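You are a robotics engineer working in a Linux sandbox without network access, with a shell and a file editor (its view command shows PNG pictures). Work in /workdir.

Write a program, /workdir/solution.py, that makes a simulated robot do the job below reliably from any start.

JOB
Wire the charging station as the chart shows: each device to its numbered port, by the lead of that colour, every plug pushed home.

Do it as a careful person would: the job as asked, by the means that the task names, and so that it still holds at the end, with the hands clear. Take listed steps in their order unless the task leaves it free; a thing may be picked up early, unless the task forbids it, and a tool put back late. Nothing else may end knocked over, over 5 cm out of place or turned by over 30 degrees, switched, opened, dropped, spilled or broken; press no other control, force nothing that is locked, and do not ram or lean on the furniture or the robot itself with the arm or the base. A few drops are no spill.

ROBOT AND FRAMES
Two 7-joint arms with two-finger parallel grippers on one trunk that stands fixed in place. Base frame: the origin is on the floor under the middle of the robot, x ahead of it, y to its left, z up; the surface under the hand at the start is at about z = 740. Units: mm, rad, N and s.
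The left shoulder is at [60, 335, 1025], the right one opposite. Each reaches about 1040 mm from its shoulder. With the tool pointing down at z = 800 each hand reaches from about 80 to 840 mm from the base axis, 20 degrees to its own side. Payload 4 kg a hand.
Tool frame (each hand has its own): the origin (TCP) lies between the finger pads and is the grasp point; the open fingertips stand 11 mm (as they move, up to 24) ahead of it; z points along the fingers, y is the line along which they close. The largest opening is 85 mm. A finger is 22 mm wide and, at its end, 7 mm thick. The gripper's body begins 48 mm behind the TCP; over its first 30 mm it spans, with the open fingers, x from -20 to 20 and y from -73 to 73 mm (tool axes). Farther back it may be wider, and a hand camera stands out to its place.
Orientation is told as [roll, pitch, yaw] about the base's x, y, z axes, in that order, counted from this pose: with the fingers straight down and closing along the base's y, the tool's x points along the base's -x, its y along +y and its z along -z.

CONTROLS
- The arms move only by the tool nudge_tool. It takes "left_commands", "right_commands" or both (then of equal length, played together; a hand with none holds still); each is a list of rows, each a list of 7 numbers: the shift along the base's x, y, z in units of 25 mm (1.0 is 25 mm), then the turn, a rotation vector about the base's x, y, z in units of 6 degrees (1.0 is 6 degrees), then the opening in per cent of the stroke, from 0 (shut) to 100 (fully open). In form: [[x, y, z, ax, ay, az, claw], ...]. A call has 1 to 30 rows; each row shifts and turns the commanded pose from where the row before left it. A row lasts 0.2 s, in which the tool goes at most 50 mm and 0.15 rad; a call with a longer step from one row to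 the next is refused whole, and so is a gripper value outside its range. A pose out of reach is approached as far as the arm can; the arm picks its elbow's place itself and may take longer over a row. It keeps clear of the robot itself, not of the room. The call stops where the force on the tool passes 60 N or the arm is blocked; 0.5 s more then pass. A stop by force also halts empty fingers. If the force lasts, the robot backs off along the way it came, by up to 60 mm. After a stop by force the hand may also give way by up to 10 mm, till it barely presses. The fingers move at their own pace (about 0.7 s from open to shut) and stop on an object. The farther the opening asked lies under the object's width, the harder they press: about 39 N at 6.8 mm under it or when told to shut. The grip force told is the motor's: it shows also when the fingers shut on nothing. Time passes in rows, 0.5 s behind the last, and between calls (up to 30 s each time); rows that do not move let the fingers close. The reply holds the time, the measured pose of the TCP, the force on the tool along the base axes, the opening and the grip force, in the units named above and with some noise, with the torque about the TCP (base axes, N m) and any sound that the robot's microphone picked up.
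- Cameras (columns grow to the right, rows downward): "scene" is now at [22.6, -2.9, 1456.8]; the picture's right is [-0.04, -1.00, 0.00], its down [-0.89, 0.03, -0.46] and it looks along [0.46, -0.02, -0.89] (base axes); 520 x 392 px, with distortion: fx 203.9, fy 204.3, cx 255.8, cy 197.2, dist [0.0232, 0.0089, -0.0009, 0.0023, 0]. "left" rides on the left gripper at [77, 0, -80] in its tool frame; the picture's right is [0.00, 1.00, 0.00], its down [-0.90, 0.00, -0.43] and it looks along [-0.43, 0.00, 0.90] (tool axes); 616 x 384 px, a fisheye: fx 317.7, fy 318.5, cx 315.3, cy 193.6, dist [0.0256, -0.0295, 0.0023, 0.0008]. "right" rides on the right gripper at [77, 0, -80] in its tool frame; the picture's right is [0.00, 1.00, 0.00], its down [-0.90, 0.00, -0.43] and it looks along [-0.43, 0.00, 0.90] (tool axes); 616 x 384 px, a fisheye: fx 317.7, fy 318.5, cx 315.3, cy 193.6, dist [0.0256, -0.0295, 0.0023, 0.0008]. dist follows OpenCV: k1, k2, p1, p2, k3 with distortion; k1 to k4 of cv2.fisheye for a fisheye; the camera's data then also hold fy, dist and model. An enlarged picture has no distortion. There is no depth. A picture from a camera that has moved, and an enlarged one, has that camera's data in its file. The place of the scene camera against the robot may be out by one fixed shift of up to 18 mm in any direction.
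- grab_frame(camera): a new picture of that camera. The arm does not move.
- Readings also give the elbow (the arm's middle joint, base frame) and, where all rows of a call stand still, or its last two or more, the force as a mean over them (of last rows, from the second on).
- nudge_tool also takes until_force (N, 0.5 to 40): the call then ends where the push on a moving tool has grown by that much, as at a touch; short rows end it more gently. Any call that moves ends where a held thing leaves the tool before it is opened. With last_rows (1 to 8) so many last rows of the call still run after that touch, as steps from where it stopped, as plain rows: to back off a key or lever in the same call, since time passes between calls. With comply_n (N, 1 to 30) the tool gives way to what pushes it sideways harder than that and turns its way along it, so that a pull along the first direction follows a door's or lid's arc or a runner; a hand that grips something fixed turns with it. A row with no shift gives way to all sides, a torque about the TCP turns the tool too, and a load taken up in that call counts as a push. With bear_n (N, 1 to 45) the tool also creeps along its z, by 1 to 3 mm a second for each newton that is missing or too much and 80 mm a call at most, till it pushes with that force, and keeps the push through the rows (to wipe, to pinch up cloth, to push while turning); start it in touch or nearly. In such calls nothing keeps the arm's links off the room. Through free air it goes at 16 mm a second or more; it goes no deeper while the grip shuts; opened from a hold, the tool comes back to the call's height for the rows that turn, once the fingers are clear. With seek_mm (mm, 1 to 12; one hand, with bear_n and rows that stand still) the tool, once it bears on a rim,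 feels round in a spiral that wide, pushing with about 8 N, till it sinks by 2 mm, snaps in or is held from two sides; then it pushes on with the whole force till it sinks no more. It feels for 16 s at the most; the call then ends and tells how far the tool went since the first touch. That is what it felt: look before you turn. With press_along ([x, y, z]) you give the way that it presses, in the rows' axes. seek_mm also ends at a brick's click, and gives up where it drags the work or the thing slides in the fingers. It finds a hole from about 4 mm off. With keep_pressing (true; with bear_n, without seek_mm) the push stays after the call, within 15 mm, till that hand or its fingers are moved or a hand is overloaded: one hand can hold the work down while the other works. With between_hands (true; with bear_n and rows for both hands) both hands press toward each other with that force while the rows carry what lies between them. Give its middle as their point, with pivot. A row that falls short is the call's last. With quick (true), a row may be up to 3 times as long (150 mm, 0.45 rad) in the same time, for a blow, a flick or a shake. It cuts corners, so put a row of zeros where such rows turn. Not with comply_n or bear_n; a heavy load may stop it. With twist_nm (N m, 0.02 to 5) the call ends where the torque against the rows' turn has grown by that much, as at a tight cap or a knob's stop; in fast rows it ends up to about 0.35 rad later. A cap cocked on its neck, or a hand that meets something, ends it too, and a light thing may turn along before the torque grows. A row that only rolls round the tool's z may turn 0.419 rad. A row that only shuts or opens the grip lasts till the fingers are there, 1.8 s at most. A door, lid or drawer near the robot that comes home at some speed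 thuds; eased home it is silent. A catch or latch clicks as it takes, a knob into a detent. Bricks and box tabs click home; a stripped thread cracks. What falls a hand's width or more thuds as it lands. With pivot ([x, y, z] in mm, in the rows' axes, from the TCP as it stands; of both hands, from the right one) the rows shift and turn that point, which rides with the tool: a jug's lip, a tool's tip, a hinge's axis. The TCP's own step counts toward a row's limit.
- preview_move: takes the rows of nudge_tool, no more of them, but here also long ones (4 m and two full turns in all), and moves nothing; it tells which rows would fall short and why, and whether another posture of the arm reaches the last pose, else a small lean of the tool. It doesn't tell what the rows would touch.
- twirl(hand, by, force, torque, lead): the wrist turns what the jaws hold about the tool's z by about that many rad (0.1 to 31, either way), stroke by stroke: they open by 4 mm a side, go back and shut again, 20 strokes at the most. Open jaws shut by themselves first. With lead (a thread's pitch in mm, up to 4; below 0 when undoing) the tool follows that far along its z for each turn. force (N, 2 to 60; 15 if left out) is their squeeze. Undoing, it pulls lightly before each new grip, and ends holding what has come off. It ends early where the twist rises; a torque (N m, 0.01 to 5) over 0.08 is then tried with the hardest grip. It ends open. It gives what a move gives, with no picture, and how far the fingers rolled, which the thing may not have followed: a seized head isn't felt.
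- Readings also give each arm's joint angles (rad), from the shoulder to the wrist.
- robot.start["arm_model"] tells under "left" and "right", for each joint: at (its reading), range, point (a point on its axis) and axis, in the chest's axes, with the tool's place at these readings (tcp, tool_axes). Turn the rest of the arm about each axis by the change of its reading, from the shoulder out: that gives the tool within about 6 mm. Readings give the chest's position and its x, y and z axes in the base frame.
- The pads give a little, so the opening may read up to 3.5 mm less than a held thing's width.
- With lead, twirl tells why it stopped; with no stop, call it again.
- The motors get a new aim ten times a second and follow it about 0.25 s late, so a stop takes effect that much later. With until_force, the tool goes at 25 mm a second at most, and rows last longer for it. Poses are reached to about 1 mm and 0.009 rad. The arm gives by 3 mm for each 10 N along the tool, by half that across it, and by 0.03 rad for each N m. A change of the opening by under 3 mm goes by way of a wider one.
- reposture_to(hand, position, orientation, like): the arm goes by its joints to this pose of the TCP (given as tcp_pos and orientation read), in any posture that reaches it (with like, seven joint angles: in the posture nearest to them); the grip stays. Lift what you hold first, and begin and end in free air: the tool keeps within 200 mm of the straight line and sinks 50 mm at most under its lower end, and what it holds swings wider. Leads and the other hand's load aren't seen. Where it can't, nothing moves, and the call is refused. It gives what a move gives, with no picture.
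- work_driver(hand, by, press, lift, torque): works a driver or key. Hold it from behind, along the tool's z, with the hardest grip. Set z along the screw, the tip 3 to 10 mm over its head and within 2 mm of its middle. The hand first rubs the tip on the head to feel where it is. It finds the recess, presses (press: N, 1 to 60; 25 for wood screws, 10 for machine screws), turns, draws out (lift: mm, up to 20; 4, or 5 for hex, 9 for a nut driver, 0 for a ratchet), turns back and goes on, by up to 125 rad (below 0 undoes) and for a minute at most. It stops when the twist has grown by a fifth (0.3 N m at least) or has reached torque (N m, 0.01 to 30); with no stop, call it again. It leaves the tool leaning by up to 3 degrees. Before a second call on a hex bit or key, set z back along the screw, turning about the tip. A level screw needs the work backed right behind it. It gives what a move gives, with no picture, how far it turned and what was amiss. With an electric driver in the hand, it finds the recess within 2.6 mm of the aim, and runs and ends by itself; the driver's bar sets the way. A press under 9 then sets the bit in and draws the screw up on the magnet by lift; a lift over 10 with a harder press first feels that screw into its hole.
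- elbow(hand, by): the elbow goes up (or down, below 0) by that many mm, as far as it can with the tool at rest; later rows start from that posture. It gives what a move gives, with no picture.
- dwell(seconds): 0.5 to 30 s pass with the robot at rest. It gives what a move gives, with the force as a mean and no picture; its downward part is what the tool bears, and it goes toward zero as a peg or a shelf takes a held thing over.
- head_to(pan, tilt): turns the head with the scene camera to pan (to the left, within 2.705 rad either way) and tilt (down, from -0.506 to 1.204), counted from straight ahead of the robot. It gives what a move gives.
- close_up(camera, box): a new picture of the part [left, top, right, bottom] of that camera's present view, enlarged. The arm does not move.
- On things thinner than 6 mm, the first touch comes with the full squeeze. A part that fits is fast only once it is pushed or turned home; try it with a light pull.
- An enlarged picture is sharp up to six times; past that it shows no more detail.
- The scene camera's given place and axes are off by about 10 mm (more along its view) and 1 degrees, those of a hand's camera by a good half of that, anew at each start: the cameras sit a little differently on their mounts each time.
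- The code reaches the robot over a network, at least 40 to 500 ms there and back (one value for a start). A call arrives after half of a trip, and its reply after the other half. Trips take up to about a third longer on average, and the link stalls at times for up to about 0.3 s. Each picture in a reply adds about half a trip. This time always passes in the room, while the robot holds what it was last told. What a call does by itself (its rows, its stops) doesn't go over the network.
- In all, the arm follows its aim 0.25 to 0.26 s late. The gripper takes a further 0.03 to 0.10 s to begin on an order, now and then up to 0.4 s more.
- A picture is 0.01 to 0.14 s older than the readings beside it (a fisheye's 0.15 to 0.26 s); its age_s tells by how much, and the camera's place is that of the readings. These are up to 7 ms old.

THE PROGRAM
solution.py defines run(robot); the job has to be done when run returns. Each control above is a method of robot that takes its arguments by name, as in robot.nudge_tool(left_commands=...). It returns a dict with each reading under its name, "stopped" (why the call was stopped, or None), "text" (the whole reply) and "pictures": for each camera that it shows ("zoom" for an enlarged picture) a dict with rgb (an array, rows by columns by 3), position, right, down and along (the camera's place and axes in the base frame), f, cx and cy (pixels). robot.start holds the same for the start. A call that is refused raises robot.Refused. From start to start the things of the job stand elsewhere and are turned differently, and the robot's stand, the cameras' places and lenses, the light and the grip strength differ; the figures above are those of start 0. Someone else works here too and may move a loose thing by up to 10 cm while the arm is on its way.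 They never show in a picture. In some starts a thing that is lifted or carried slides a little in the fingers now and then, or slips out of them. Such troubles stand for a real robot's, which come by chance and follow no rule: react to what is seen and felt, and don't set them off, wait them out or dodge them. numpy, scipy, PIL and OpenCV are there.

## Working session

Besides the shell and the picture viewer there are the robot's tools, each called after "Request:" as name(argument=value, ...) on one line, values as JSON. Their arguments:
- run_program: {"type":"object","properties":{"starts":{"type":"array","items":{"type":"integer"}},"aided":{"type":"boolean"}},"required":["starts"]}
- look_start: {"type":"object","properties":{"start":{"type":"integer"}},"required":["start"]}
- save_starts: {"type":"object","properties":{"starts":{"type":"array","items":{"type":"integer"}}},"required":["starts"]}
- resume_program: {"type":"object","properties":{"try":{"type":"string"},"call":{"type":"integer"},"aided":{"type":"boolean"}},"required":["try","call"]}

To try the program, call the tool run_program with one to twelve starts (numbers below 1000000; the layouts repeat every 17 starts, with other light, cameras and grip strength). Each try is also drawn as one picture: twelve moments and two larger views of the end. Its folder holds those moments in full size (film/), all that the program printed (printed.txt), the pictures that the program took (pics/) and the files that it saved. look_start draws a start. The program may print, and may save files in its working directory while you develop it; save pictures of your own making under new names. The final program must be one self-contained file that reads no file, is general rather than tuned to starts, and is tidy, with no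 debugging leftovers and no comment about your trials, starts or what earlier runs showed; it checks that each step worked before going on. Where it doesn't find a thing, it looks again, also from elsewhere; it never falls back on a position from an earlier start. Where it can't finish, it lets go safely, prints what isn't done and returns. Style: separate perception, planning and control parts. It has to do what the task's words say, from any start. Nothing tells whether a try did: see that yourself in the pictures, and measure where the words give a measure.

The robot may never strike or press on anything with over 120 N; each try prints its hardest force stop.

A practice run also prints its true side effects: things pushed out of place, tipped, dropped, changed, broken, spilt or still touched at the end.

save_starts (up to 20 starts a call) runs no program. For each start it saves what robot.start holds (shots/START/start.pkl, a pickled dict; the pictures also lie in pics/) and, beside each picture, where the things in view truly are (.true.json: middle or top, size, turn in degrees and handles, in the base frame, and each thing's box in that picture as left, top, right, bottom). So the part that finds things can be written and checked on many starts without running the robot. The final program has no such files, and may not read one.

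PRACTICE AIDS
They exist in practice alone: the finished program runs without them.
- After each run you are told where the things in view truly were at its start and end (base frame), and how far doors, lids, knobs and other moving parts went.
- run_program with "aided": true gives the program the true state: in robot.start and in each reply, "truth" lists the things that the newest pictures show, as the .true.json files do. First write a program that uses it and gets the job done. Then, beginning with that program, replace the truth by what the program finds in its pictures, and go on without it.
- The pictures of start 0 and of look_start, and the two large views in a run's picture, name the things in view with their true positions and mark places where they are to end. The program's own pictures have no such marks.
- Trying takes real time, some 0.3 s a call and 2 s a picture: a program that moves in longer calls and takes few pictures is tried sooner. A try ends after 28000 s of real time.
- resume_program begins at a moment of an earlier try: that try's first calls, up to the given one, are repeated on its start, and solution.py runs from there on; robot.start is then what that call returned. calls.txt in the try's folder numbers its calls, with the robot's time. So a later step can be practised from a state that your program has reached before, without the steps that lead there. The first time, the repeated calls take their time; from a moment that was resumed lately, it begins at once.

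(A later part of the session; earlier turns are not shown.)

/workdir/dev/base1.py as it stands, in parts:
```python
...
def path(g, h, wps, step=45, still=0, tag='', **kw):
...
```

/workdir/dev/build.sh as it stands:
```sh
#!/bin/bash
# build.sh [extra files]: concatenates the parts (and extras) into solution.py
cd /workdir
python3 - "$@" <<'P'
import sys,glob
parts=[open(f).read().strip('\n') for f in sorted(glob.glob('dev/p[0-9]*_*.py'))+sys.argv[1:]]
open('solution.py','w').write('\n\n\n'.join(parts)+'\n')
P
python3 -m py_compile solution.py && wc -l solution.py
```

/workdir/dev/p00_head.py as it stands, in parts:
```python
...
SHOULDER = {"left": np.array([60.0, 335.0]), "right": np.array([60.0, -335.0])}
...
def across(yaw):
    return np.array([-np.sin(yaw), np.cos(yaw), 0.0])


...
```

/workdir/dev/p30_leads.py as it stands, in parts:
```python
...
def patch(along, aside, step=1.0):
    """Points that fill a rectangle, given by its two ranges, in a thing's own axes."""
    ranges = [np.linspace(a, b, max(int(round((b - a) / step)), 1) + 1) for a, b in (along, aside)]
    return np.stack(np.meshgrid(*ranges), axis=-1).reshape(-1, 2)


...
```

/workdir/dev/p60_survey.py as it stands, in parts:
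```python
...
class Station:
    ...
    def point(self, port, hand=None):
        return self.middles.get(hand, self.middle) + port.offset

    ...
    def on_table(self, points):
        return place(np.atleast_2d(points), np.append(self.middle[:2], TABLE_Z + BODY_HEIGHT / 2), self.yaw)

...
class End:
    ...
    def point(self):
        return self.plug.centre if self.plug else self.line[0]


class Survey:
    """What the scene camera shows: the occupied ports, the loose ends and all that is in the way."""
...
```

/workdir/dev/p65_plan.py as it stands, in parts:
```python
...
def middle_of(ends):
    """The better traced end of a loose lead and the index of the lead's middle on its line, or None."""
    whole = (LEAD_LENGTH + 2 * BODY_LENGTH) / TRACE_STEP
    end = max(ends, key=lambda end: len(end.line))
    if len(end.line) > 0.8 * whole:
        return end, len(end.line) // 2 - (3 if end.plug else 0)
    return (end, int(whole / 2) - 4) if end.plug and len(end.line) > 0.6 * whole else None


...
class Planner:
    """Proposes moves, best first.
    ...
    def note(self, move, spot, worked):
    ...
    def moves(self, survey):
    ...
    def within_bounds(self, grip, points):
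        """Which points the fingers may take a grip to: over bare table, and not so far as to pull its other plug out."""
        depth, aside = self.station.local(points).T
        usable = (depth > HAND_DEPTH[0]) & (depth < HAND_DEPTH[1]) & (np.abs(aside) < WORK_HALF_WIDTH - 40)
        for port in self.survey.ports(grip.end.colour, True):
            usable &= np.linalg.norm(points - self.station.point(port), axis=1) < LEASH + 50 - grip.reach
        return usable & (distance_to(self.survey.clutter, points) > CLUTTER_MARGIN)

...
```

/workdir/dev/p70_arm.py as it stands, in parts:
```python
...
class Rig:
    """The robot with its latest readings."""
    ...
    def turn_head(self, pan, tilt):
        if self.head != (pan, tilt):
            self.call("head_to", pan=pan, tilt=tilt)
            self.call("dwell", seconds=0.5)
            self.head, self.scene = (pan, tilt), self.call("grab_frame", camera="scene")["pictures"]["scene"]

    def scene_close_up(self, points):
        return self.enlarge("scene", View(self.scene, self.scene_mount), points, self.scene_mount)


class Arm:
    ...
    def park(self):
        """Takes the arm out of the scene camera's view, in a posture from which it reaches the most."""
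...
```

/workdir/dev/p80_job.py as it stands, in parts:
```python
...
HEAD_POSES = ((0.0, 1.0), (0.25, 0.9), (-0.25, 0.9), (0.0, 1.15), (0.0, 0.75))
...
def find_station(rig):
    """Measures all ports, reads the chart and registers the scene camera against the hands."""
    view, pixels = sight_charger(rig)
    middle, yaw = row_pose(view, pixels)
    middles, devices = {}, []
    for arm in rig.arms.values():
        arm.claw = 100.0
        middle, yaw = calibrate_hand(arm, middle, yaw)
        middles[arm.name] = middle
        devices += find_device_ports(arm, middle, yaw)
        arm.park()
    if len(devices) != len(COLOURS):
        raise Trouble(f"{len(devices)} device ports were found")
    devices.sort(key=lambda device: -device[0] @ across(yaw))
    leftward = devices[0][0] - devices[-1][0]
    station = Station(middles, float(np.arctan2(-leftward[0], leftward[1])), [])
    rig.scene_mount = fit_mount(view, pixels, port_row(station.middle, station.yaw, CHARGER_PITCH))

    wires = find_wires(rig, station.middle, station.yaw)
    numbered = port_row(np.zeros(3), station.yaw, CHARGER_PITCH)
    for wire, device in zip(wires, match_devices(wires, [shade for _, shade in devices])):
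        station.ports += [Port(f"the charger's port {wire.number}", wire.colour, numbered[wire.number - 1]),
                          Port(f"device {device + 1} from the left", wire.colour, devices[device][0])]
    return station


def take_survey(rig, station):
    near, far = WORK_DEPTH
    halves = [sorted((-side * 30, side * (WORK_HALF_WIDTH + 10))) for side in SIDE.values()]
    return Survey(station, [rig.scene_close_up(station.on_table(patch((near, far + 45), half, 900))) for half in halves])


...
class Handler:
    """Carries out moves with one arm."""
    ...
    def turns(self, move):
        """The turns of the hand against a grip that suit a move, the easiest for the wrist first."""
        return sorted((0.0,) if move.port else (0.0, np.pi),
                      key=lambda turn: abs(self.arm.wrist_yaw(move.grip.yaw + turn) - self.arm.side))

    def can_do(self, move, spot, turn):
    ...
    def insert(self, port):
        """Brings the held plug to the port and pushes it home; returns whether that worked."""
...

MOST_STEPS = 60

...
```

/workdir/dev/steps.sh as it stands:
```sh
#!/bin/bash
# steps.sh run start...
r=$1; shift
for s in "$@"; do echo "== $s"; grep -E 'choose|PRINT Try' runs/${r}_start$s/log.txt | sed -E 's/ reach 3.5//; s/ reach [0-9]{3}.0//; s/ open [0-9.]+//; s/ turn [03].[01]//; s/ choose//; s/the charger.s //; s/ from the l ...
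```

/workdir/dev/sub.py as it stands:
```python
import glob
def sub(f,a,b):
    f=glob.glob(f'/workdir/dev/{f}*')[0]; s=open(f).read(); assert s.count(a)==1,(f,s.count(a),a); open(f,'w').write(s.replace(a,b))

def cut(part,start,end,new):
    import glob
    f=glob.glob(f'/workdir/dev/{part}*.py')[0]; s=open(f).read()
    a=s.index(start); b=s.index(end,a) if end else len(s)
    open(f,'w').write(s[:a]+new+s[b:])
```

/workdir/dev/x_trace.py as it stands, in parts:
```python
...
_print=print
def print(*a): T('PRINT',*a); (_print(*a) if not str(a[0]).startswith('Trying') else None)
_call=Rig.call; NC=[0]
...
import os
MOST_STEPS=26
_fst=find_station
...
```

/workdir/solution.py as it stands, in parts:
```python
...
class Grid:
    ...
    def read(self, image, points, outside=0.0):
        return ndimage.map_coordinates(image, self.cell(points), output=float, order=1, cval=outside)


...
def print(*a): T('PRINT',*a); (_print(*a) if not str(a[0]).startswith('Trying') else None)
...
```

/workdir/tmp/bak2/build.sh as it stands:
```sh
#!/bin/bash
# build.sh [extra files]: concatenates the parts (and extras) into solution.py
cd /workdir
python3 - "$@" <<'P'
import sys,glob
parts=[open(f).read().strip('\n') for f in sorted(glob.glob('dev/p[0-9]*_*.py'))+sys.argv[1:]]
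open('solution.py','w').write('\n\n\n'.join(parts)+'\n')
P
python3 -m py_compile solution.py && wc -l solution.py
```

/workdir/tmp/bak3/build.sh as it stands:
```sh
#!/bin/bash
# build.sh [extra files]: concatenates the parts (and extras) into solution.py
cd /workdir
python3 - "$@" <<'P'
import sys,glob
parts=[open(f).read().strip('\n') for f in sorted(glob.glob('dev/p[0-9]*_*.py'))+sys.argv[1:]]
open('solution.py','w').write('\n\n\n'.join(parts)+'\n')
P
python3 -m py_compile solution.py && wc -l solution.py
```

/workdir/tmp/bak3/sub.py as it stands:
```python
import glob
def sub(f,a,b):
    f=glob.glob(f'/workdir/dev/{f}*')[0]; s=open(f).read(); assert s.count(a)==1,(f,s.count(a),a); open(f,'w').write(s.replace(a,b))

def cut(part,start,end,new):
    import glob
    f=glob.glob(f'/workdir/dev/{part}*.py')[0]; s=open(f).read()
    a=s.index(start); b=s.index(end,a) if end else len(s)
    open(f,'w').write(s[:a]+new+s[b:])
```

```bash
cd /workdir; cat dev/p10_camera.py dev/p20_ports.py dev/p40_chart.py dev/p50_held.py
```

```text
# ----------------------------------------------------------------------------
# Perception: cameras and flat maps
# ----------------------------------------------------------------------------

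class View:
    """A picture and its camera.  `mount` corrects the camera's given pose: a
    rotation vector and a shift, both in the camera's own axes."""

    def __init__(self, picture, mount=np.zeros(6)):
        self.picture = picture
        self.rgb = picture.get("rgb")
        given = np.column_stack([picture["right"], picture["down"], picture["along"]])
        self.axes = given @ Rotation.from_rotvec(mount[:3]).as_matrix()
        self.origin = np.asarray(picture["position"], float) + given @ mount[3:]
        self.focal = np.array([picture["f"], picture.get("fy", picture["f"])])
        self.centre = np.array([picture["cx"], picture["cy"]])

    def remounted(self, mount):
        return View(self.picture, mount)

    def project(self, points):
        local = (np.asarray(points, float) - self.origin) @ self.axes
        flat = local[..., :2] / np.maximum(local[..., 2:], 1e-3)
        radius = np.maximum(np.linalg.norm(flat, axis=-1, keepdims=True), 1e-9)
        k = self.picture.get("dist")
        if self.picture.get("model") == "fisheye":
            angle = np.arctan(radius)
            flat = flat / radius * angle * np.polyval([k[3], k[2], k[1], k[0], 1], angle ** 2)
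        elif k is not None:
            flat = flat * (1 + k[0] * radius ** 2 + k[1] * radius ** 4)
        return flat * self.focal + self.centre

    def hit(self, pixels, point, normal):
        """Where the rays through pixels of an enlarged picture meet a plane."""
        flat = (np.asarray(pixels, float) - self.centre) / self.focal
        rays = np.concatenate([flat, np.ones_like(flat[..., :1])], axis=-1) @ self.axes.T
        depth = (np.asarray(point) - self.origin) @ normal / (rays @ normal)
        return self.origin + rays * np.asarray(depth)[..., None]

    def sample(self, points):
        """The colours at a 2-d array of points, and which of them are in the picture."""
        pixels = self.project(points).astype(np.float32)
        height, width = self.rgb.shape[:2]
        inside = np.all((pixels >= 0) & (pixels <= [width - 1, height - 1]), axis=-1)
        colours = cv2.remap(self.rgb.astype(np.float32), pixels[..., 0], pixels[..., 1],
                            cv2.INTER_LINEAR, borderMode=cv2.BORDER_REPLICATE)
        return colours, inside


class Grid:
    """A rectangular raster in a plane: rows run along `down`, columns along `right`."""

    def __init__(self, middle, down, right, size, per_mm):
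        self.middle, self.down, self.right = np.asarray(middle, float), down, right
        self.per_mm = per_mm
        self.shape = tuple(2 * int(round(s * per_mm / 2)) + 1 for s in size)
        self.half = (np.array(self.shape) - 1) / 2

    def point(self, row, column):
        row = (np.asarray(row)[..., None] - self.half[0]) / self.per_mm
        column = (np.asarray(column)[..., None] - self.half[1]) / self.per_mm
        return self.middle + row * self.down + column * self.right

    def points(self):
        return self.point(*np.indices(self.shape))

    def cell(self, points):
        offset = (np.asarray(points) - self.middle) * self.per_mm
        return offset @ self.down + self.half[0], offset @ self.right + self.half[1]

    def read(self, image, points, outside=0.0):
        return ndimage.map_coordinates(image, self.cell(points), output=float, order=1, cval=outside)


def plan_grid(middle, yaw, size, per_mm):
    """A level grid seen from above, its top edge towards `yaw`."""
    return Grid(middle, -heading(yaw), -across(yaw), size, per_mm)


def log_brightness(rgb):
    return np.log(rgb.mean(axis=-1) + 8.0).astype(np.float32)


def peaks(score, apart, floor, most):
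    """The best local maxima as (row, column, score), to a fraction of a cell."""
    rows, columns = np.nonzero((score == ndimage.maximum_filter(score, apart)) & (score > floor))
    found = []
    for row, column in sorted(zip(rows, columns), key=lambda cell: -score[cell]):
        if 0 < row < score.shape[0] - 1 and 0 < column < score.shape[1] - 1 and len(found) < most:
            found.append((row + vertex(*score[row - 1:row + 2, column]),
                          column + vertex(*score[row, column - 1:column + 2]), score[row, column]))
    return found


def vertex(before, at, after):
    return float(np.clip(0.5 * (before - after) / min(before - 2 * at + after, -1e-9), -0.5, 0.5))


# ----------------------------------------------------------------------------
# Perception: ports and the hand cameras' mounts
# ----------------------------------------------------------------------------

FACE_PER_MM = 5.0


def find_slots(view, middle, yaw, size, most):
    """Dark slots in a brighter frame on the upright face through `middle`, best
    first, as (point on the face, contrast)."""
    grid = Grid(middle, -UP, -across(yaw), size, FACE_PER_MM)
    colours, inside = view.sample(grid.points())
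    light = log_brightness(colours)
    width, height = (s * FACE_PER_MM for s in PORT_SIZE)

    def mean(columns, rows):
        return cv2.blur(light, (int(columns) | 1, int(rows) | 1))

    def either_side(image, step, axis):
        return np.roll(image, int(step), axis), np.roll(image, -int(step), axis)

    third = mean(width / 4, height / 2)
    slot = np.max([third, *either_side(third, width / 4, 1)], axis=0)
    above = ndimage.maximum_filter(mean(width * 0.7, 3), (5, 1))
    beside = ndimage.maximum_filter(mean(3, height / 2), (1, 7))
    frame = np.min([*either_side(above, height / 2 + 3, 0), *either_side(beside, width / 2 + 3, 1)], axis=0)
    usable = ndimage.minimum_filter(inside, (int(height) + 14, int(width) + 14), mode="constant")
    score = cv2.GaussianBlur(frame - slot, (0, 0), 1.5) * usable
    slope_down, slope_right = np.gradient(cv2.GaussianBlur(colours.mean(axis=-1), (0, 0), 1.0))

    found = []
    for row, column, contrast in peaks(score, (int(height * 2), int(width * 1.5)), 0.12, most):
        for _ in range(2):
            r, c, dr, dc = int(round(row)), int(round(column)), int(height / 4), int(width / 3)
            row = between_edges(slope_down[:, max(c - dc, 0):c + dc + 1].mean(axis=1), row, height, 5)
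            column = between_edges(slope_right[max(r - dr, 0):r + dr + 1].mean(axis=0), column, width, 7)
        found.append((grid.point(row, column), float(contrast)))
    return found


def between_edges(slope, middle, width, slack):
    """The middle of a dark band, from the steepest fall and rise near its borders."""
    edges = []
    for sign in (-1, 1):
        first = int(np.clip(round(middle + sign * width / 2) - slack, 1, len(slope) - 2 * slack - 2))
        best = first + int(np.argmax(sign * slope[first:first + 2 * slack + 1]))
        edges.append(best + vertex(*(sign * slope[best - 1:best + 2])))
    return float(np.mean(edges))


def find_charger_ports(view, middle, yaw, slack):
    """Pixels of the charger's evenly spaced ports, from left to right, or None.
    They are sought within `slack` of `middle`, in depth and sideways."""
    size = (44, CHARGER_PITCH * CHARGER_PORTS + 2 * slack)
    best, best_score = None, 0.0
    for depth in np.arange(-slack, slack + 1, 15):
        slots = find_slots(view, middle + depth * heading(yaw), yaw, size, 10)
        for group in combinations(sorted(slots, key=lambda slot: -slot[0] @ across(yaw)), CHARGER_PORTS):
            points = np.array([point for point, _ in group])
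            steps = np.diff(points, axis=0)
            step = steps.mean(axis=0)
            even = np.abs(steps - step).max() < 1.5
            level = abs(step[2]) < 4.0 and abs(np.linalg.norm(step) / CHARGER_PITCH - 1) < 0.12
            score = sum(contrast for _, contrast in group)
            if even and level and score > best_score:
                best, best_score = points, score
    return None if best is None else view.project(best)


def port_row(middle, yaw, pitch):
    places = (CHARGER_PORTS - 1) / 2 - np.arange(CHARGER_PORTS)
    return middle + pitch * places[:, None] * across(yaw)


def fit_charger(sightings, middle, yaw):
    """Fits the row of ports and the camera's mount to (view, pixels) pairs.
    Returns the row's middle, its yaw, the mount and the worst miss in mm."""
    def misses(x):
        ports = port_row(x[:3], x[3], x[4])
        errors = []
        for view, pixels in sightings:
            view = view.remounted(x[5:])
            mm_per_pixel = np.linalg.norm(x[:3] - view.origin) / view.focal[0]
            errors.append((view.project(ports) - pixels).ravel() * mm_per_pixel)
        return np.concatenate(errors)

    def cost(x):
        priors = [(x[2] - TABLE_Z - PORT_RISE) / 0.1, (x[3] - yaw) / 0.2, (x[4] - CHARGER_PITCH) / 0.1]
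        return np.concatenate([misses(x) / 0.1, priors, x[5:8] / 0.02, x[8:] / 8.0])

    start = np.concatenate([middle, [yaw, CHARGER_PITCH], np.zeros(6)])
    x = least_squares(cost, start, x_scale=[1, 1, 1, 0.01, 0.1, 0.01, 0.01, 0.01, 1, 1, 1]).x
    return x[:3], x[3], x[5:], float(np.abs(misses(x)).max())


def triangulate(views, points):
    """The point nearest to the rays from each view through its point, and the worst miss."""
    rejections = [np.eye(3) - np.outer(ray, ray) for ray in (unit(p - v.origin) for v, p in zip(views, points))]
    point = np.linalg.solve(sum(rejections), sum(m @ v.origin for m, v in zip(rejections, views)))
    return point, max(np.linalg.norm(m @ (point - v.origin)) for m, v in zip(rejections, views))


def fit_mount(view, pixels, points):
    """The small correction of a camera's pose with which known points fall on their pixels."""
    def cost(mount):
        misses = (view.remounted(mount).project(points) - pixels).ravel() / 0.3
        return np.concatenate([misses, mount[:3] / 0.015, mount[3:] / 10.0])

    return least_squares(cost, np.zeros(6), x_scale=[0.01, 0.01, 0.01, 1, 1, 1]).x


def face_colour(view, port, yaw):
    """The colour of a device's face beside its port, against the table's grey."""
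    points = port + np.array([[left * across(yaw) + up * UP for left in (-13, -10, 10, 13)] for up in (-2, 0, 2)])
    return np.median(view.sample(points)[0].reshape(-1, 3), axis=0) / table_grey(view.rgb)

# ----------------------------------------------------------------------------
# Perception: the charger from afar, and the chart
# ----------------------------------------------------------------------------

def charger_candidates(view):
    """Where a white box of the charger's size stands, best first, as (middle of its ports, yaw)."""
    depth, width, height = CHARGER_SIZE
    found = []
    for yaw in STATION_YAWS:
        grid = plan_grid((600.0, 0.0, TABLE_Z + height), yaw, (560, 1000), 0.4)
        colours, inside = view.sample(grid.points())
        light = ndimage.grey_closing(np.log(colours.min(axis=-1) + 8.0), 5).astype(np.float32)

        def block(rows, columns, down=0.0, right=0.0):
            size = (int(columns * grid.per_mm) | 1, int(rows * grid.per_mm) | 1)
            return np.roll(cv2.blur(light, size), (-int(down * grid.per_mm), -int(right * grid.per_mm)), (0, 1))

        top = np.min([block(depth - 15, width / 4, 0, side * width / 3) for side in (-1, 0, 1)], axis=0)
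        around = np.max([block(depth - 15, 12, 0, width / 2 + 14), block(depth - 15, 12, 0, -width / 2 - 14),
                         block(12, width - 20, -depth / 2 - 12), block(12, width - 20, depth / 2 + 60)], axis=0)
        for row, column, score in peaks((top - around) * inside, 25, 0.03, 3):
            middle = grid.point(row, column) - depth / 2 * heading(yaw)
            found.append((score, np.array([middle[0], middle[1], TABLE_Z + PORT_RISE]), yaw))
    kept = []
    for _, middle, yaw in sorted(found, key=lambda candidate: -candidate[0]):
        if all(np.linalg.norm(middle - other) > 50 for other, _ in kept):
            kept.append((middle, yaw))
    return kept


def row_pose(view, pixels):
    """The middle and the yaw of the charger's ports, from one picture."""
    points = view.hit(pixels, (0, 0, TABLE_Z + PORT_RISE), UP)
    leftward = points[0] - points[-1]
    return points.mean(axis=0), float(np.arctan2(-leftward[0], leftward[1]))


@dataclass
class Wire:
    """One line of the chart: the port's number, the device's place from the left and its colour."""
    colour: str
    number: int
    place: int
    shade: np.ndarray


def chart_grid(middle, yaw):
    return Grid(middle + CHART_BEHIND * heading(yaw) + 110 * UP, -UP, -across(yaw), (340, 760), 1.0)


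def read_chart(view, middle, yaw):
    """The chart's four U-shaped lines as Wires, or None."""
    colours, inside = view.sample(chart_grid(middle, yaw).points())
    level = colours.mean(axis=-1) * inside
    balanced = colours / np.median(colours[level > np.percentile(level, 85)], axis=0)
    ends = []
    for colour, tint in tint_maps(balanced, 0.3).items():
        tips = u_tips((tint > 0.45) & inside, ndimage.maximum_filter(balanced.min(axis=-1), 13) > 0.7)
        if tips is None:
            return None
        ends += [(column, row, colour) for row, column in tips]
    ends.sort()
    runs = [ends[k:k + CHARGER_PORTS] for k in range(len(ends) - CHARGER_PORTS + 1)]
    runs = [run for run in runs if len({end[2] for end in run}) == CHARGER_PORTS]
    if not runs:
        return None
    at_charger = min(runs, key=lambda run: run[-1][0] - run[0][0])
    numbered = [colour for _, _, colour in at_charger]
    wires = []
    for rank, (column, row, colour) in enumerate(end for end in ends if end not in at_charger):
        icon = balanced[max(row - 26, 0):max(row - 10, 1), max(column - 5, 0):column + 6]
        wires.append(Wire(colour, numbered.index(colour) + 1, rank, np.median(icon.reshape(-1, 3), axis=0)))
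    return wires


def u_tips(mask, on_paper):
    """The two upper ends, as (row, column), of the largest U drawn in a mask, or None."""
    labels, _ = ndimage.label(mask, np.ones((3, 3)))
    best, best_size = None, 150
    for label, (rows, columns) in enumerate(ndimage.find_objects(labels), 1):
        shape = labels[rows, columns] == label
        height, width = shape.shape
        arms, count = ndimage.label(shape[:int(height * 0.7)], np.ones((3, 3)))
        hollow = shape.mean() < 0.5 and shape[int(height * 0.7):].any(axis=0).mean() > 0.8
        if count == 2 and hollow and min(height, width) > 20 and shape.sum() > best_size \
                and on_paper[rows, columns][shape].mean() > 0.7:
            cells = [np.argwhere(arms == arm) for arm in (1, 2)]
            best = [(rows.start + int(cell[0, 0]), columns.start + int(cell[:20, 1].mean())) for cell in cells]
            best_size = shape.sum()
    return best


def match_devices(wires, shades):
    """For each wire, which of the real devices (their colours, from left to right) its icon shows."""
    def looks(shade):
        return np.concatenate([[0.35 * np.log(shade.mean() + 0.03)], shade / (shade.mean() + 0.03)])

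    icons = np.array([looks(wire.shade) for wire in wires])
    devices = np.array([looks(shade) for shade in shades])
    unlike = np.linalg.norm((icons - icons.mean(axis=0))[:, None] - (devices - devices.mean(axis=0)), axis=-1)
    out_of_order = np.abs(np.array([wire.place for wire in wires])[:, None] - np.arange(len(shades)))
    return linear_sum_assignment(unlike + 0.1 * out_of_order)[1]

# ----------------------------------------------------------------------------
# Perception: the plug between the fingers
# ----------------------------------------------------------------------------

@dataclass
class Hold:
    """How a plug sits in the hand: its middle ahead of, left of and below the TCP, and its nose-down pitch."""
    ahead: float
    left: float
    below: float
    pitch: float


def hand_axes(hand):
    """Ahead, left and up for a hand at this pose, as columns."""
    return Rotation.from_euler("xyz", hand[3:]).as_matrix()


def edge(profile, near, reach, sign):
    """Where a profile rises (sign 1) or falls (-1) most steeply within reach of an index."""
    slope = sign * ndimage.gaussian_filter1d(profile, 1.5, order=1)
    first = max(int(near - reach), 1)
    best = first + int(np.argmax(slope[first:min(int(near + reach), len(slope) - 2) + 1]))
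    return best + vertex(*slope[best - 1:best + 2])


def measure_hold(view, hand, colour, below, grey):
    """The held plug's pose from its front, rear and side edges, or None if it is not there."""
    ahead, left, up = hand_axes(hand).T
    grid = Grid(hand[:3] - (below - BODY_HEIGHT / 2) * up, ahead, left, (60, 24), 8.0)
    tint = tint_maps(view.sample(grid.points())[0] / grey, 0.12)[colour]
    mm = grid.per_mm
    body = cv2.blur(tint, (int(10 * mm) | 1, int(27 * mm) | 1), borderType=cv2.BORDER_CONSTANT)
    if body.max() < 0.5:
        return None
    row, column = ndimage.center_of_mass(body > 0.95 * body.max())
    sideways = tint[max(int(row - 5 * mm), 0):int(row + 9 * mm)].mean(axis=0)
    column = np.mean([edge(sideways, column - sign * BODY_WIDTH / 2 * mm, 2.5 * mm, sign) for sign in (1, -1)])
    offset = np.abs(np.arange(tint.shape[1]) - column) / mm
    front = edge(tint[:, offset < 3.0].mean(axis=1), row + 15 * mm, 9 * mm, -1)
    rear = edge(tint[:, (offset > 3.2) & (offset < 4.6)].mean(axis=1), row - 15 * mm, 9 * mm, 1)
    seen = view.project(grid.point(np.array([front, rear]), np.array([column, column])))[:, 1]
    aside = float((grid.point(row, column) - hand[:3]) @ left)
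    corner = np.array([BODY_LENGTH, BODY_HEIGHT]) / 2 - BODY_ROUNDING

    def misses(x):
        diagonal = Rotation.from_rotvec(x[1] * left).apply(corner[0] * ahead + corner[1] * up)
        middle = hand[:3] + x[0] * ahead + aside * left - below * up
        return view.project(np.array([middle + diagonal, middle - diagonal]))[:, 1] - seen

    forward, pitch = least_squares(misses, [0.0, 0.0], x_scale=[1.0, 0.05]).x
    return Hold(float(forward), aside, below, float(pitch))
```

```bash
cd /workdir; dev/build.sh; awk 'length>120{print FILENAME": "FNR": "length}' dev/p*.py; python3 - <<'E'
import ast,re,collections
src=open('/workdir/solution.py').read()
tree=ast.parse(src)
names=collections.Counter(re.findall(r'[A-Za-z_][A-Za-z_0-9]*',src))
defs=set()
for n in ast.walk(tree):
    if isinstance(n,(ast.FunctionDef,ast.ClassDef)): defs.add(n.name)
    if isinstance(n,ast.Name) and isinstance(n.ctx,ast.Store): defs.add(n.id)
    if isinstance(n,ast.Attribute) and isinstance(n.ctx,ast.Store): defs.add(n.attr)
    if isinstance(n,(ast.Import,ast.ImportFrom)):
        for a in n.names: defs.add(a.asname or a.name)
print([d for d in defs if names[d]<2])
for f in ast.walk(tree):
    if isinstance(f,ast.FunctionDef):
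        st={n.id for n in ast.walk(f) if isinstance(n,ast.Name) and isinstance(n.ctx,ast.Store)}|{a.arg for a in f.args.args}
        ld={n.id for n in ast.walk(f) if isinstance(n,ast.Name) and isinstance(n.ctx,ast.Load)}
        u=st-ld-{'_','self'}
        if u: print(f.name,u)
E
```

```text
1887 solution.py
dev/p65_plan.py: 385: 121
dev/p80_job.py: 128: 121
[]
```

```bash
cd /workdir; cat > tmp/e3.py <<'E'
import sys; sys.path.insert(0,'/workdir/dev')
from sub import *
sub('p65','len(end.line) > 0.6 * whole else None','len(end.line) > 0.65 * whole else None')
sub('p65','"""Which points the fingers may take a grip to: over bare table, and not so far as to pull its other plug out."""',
    '"""Which points a grip may be taken to: over bare table, and not so far as to pull the other plug out."""')
sub('p50','''    first = max(int(near - reach), 1)
    best = first + int(np.argmax(slope[first:min(int(near + reach), len(slope) - 2) + 1]))
''','''    first, last = np.clip([int(near - reach), int(near + reach)], 1, len(slope) - 2)
    best = first + int(np.argmax(slope[first:last + 1]))
''')
sub('p40','colours[level > np.percentile(level, 85)]','colours[level >= np.percentile(level, 85)]')
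sub('p80','''    return Survey(station, [rig.scene_close_up(station.on_table(patch((near, far + 45), half, 900))) for half in halves])
''','''    views = [rig.scene_close_up(station.on_table(patch((near, far + 45), half, 900))) for half in halves]
    return Survey(station, views)
''')
sub('p80','''    """Measures all ports, reads the chart and registers the scene camera against the hands."""
''','''    """Measures all ports, reads the chart and registers the scene camera against the hands."""
    for arm in rig.arms.values():
        arm.park()
''')
cut('p80','MOST_STEPS = 60',None,'''MOST_SEARCHES = 3
MOST_STEPS = 60


def attempt(action, *arguments):
    """Runs an action and returns its result, or False if it ran into trouble or a picture made no sense."""
    try:
        return action(*arguments)
    except (Trouble, ValueError, IndexError) as trouble:
        print(f"Setback: {trouble}.")
        return False


class Job:
    """Shares the planner's moves out between the hands."""

    def __init__(self, rig, station):
        self.rig, self.station = rig, station
        self.planner = Planner(station)
        self.handlers = [Handler(arm, station) for arm in rig.arms.values()]
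        self.other_views = list(HEAD_POSES[1:])
        self.checked = False

    def nearest_first(self, *points):
        return sorted(self.handlers, key=lambda handler: max(
            np.linalg.norm(point[:2] - SHOULDER[handler.arm.name]) for point in points))

    def choose(self, survey):
        """The planner's best move that a hand can reach, as (handler, move, spot, turn of the hand)."""
        for move in self.planner.moves(survey):
            for spot in [None] if move.port else move.spots:
                goal = self.station.point(move.port) if move.port else spot.point
                for handler in self.nearest_first(move.grip.point, goal):
                    for turn in handler.turns(move):
                        if handler.can_do(move, spot, turn):
                            return handler, move, spot, turn
        return None

    def check_ports(self, ports):
        for handler in self.handlers:
            own = [port for port in ports if self.nearest_first(self.station.point(port))[0] is handler]
            for port in sorted(own, key=lambda port: -handler.arm.side * port.offset @ across(self.station.yaw)):
                if attempt(handler.make_sure, port) is False:
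                    attempt(handler.withdraw)
            attempt(handler.arm.park)

    def step(self):
        """Looks and does one thing; returns whether all plugs have been seen to be home, or nothing is left to try."""
        survey = take_survey(self.rig, self.station)
        if all(port.home for port in self.station.ports):
            if self.checked:
                return True
            self.check_ports(self.station.ports)
            self.checked = True
            return False
        self.checked = False
        unsure = [port for port in self.station.ports if port.occupied and not port.home]
        choice = attempt(self.choose, survey)
        if choice:
            handler, move, spot, turn = choice
            self.planner.note(move, spot, attempt(handler.carry_out, move, spot, turn, self.planner))
            attempt(handler.withdraw)
        elif unsure:
            self.check_ports(unsure)
        elif self.other_views:
            self.rig.turn_head(*self.other_views.pop(0))
            self.planner.setbacks.clear()
        else:
            return True
        return False

    def work(self):
        """Returns the ports whose plugs are not home in the end."""
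        for _ in range(MOST_STEPS):
            if attempt(self.step):
                break
        for handler in self.handlers:
            if handler.holding:
                attempt(handler.withdraw)
        return [port for port in self.station.ports if not port.home]


def run(robot):
    rig = Rig(robot)
    for _ in range(MOST_SEARCHES):
        station = attempt(find_station, rig)
        if station:
            undone = [f"the {port.colour} plug is not home in {port.name}" for port in Job(rig, station).work()]
            break
    else:
        for arm in rig.arms.values():
            attempt(arm.park)
        undone = ["the station was not made out, so nothing is wired"]
    print(f"Not done: {'; '.join(undone)}." if undone else "All eight plugs are home.")
''')
E
python3 tmp/e3.py; sed -i "s/startswith('Trying')/startswith('Setback')/; s/^MOST_STEPS=26/MOST_STEPS=40/" dev/x_trace.py; sed -i 's/PRINT Trying again: /PRINT (Trying again|Setback): /; s/PRINT Try/PRINT (Try|Setb)/' dev/steps.sh; cat dev/steps.sh; dev/build.sh dev/x_trace.py; awk 'length>120{print FILENAME": "FNR": "length}' dev/p*.py
```

```text
#!/bin/bash
# steps.sh run start...
r=$1; shift
for s in "$@"; do echo "== $s"; grep -E 'choose|PRINT (Try|Setb)' runs/${r}_start$s/log.txt | sed -E 's/ reach 3.5//; s/ reach [0-9]{3}.0//; s/ open [0-9.]+//; s/ turn [03].[01]//; s/ choose//; s/the charger.s //; s/ from the left//; s/PRINT (Trying again|Setback): /!/; s/stopped in row.*asked.*/FORCE/; s/ left / L /; s/ right / R /; s/^ *([0-9]+)\.[0-9]/\1/' | tr '\n' ';' | sed -E 's/ +/ /g' | cut -c1-2000; echo; done
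1962 solution.py
```

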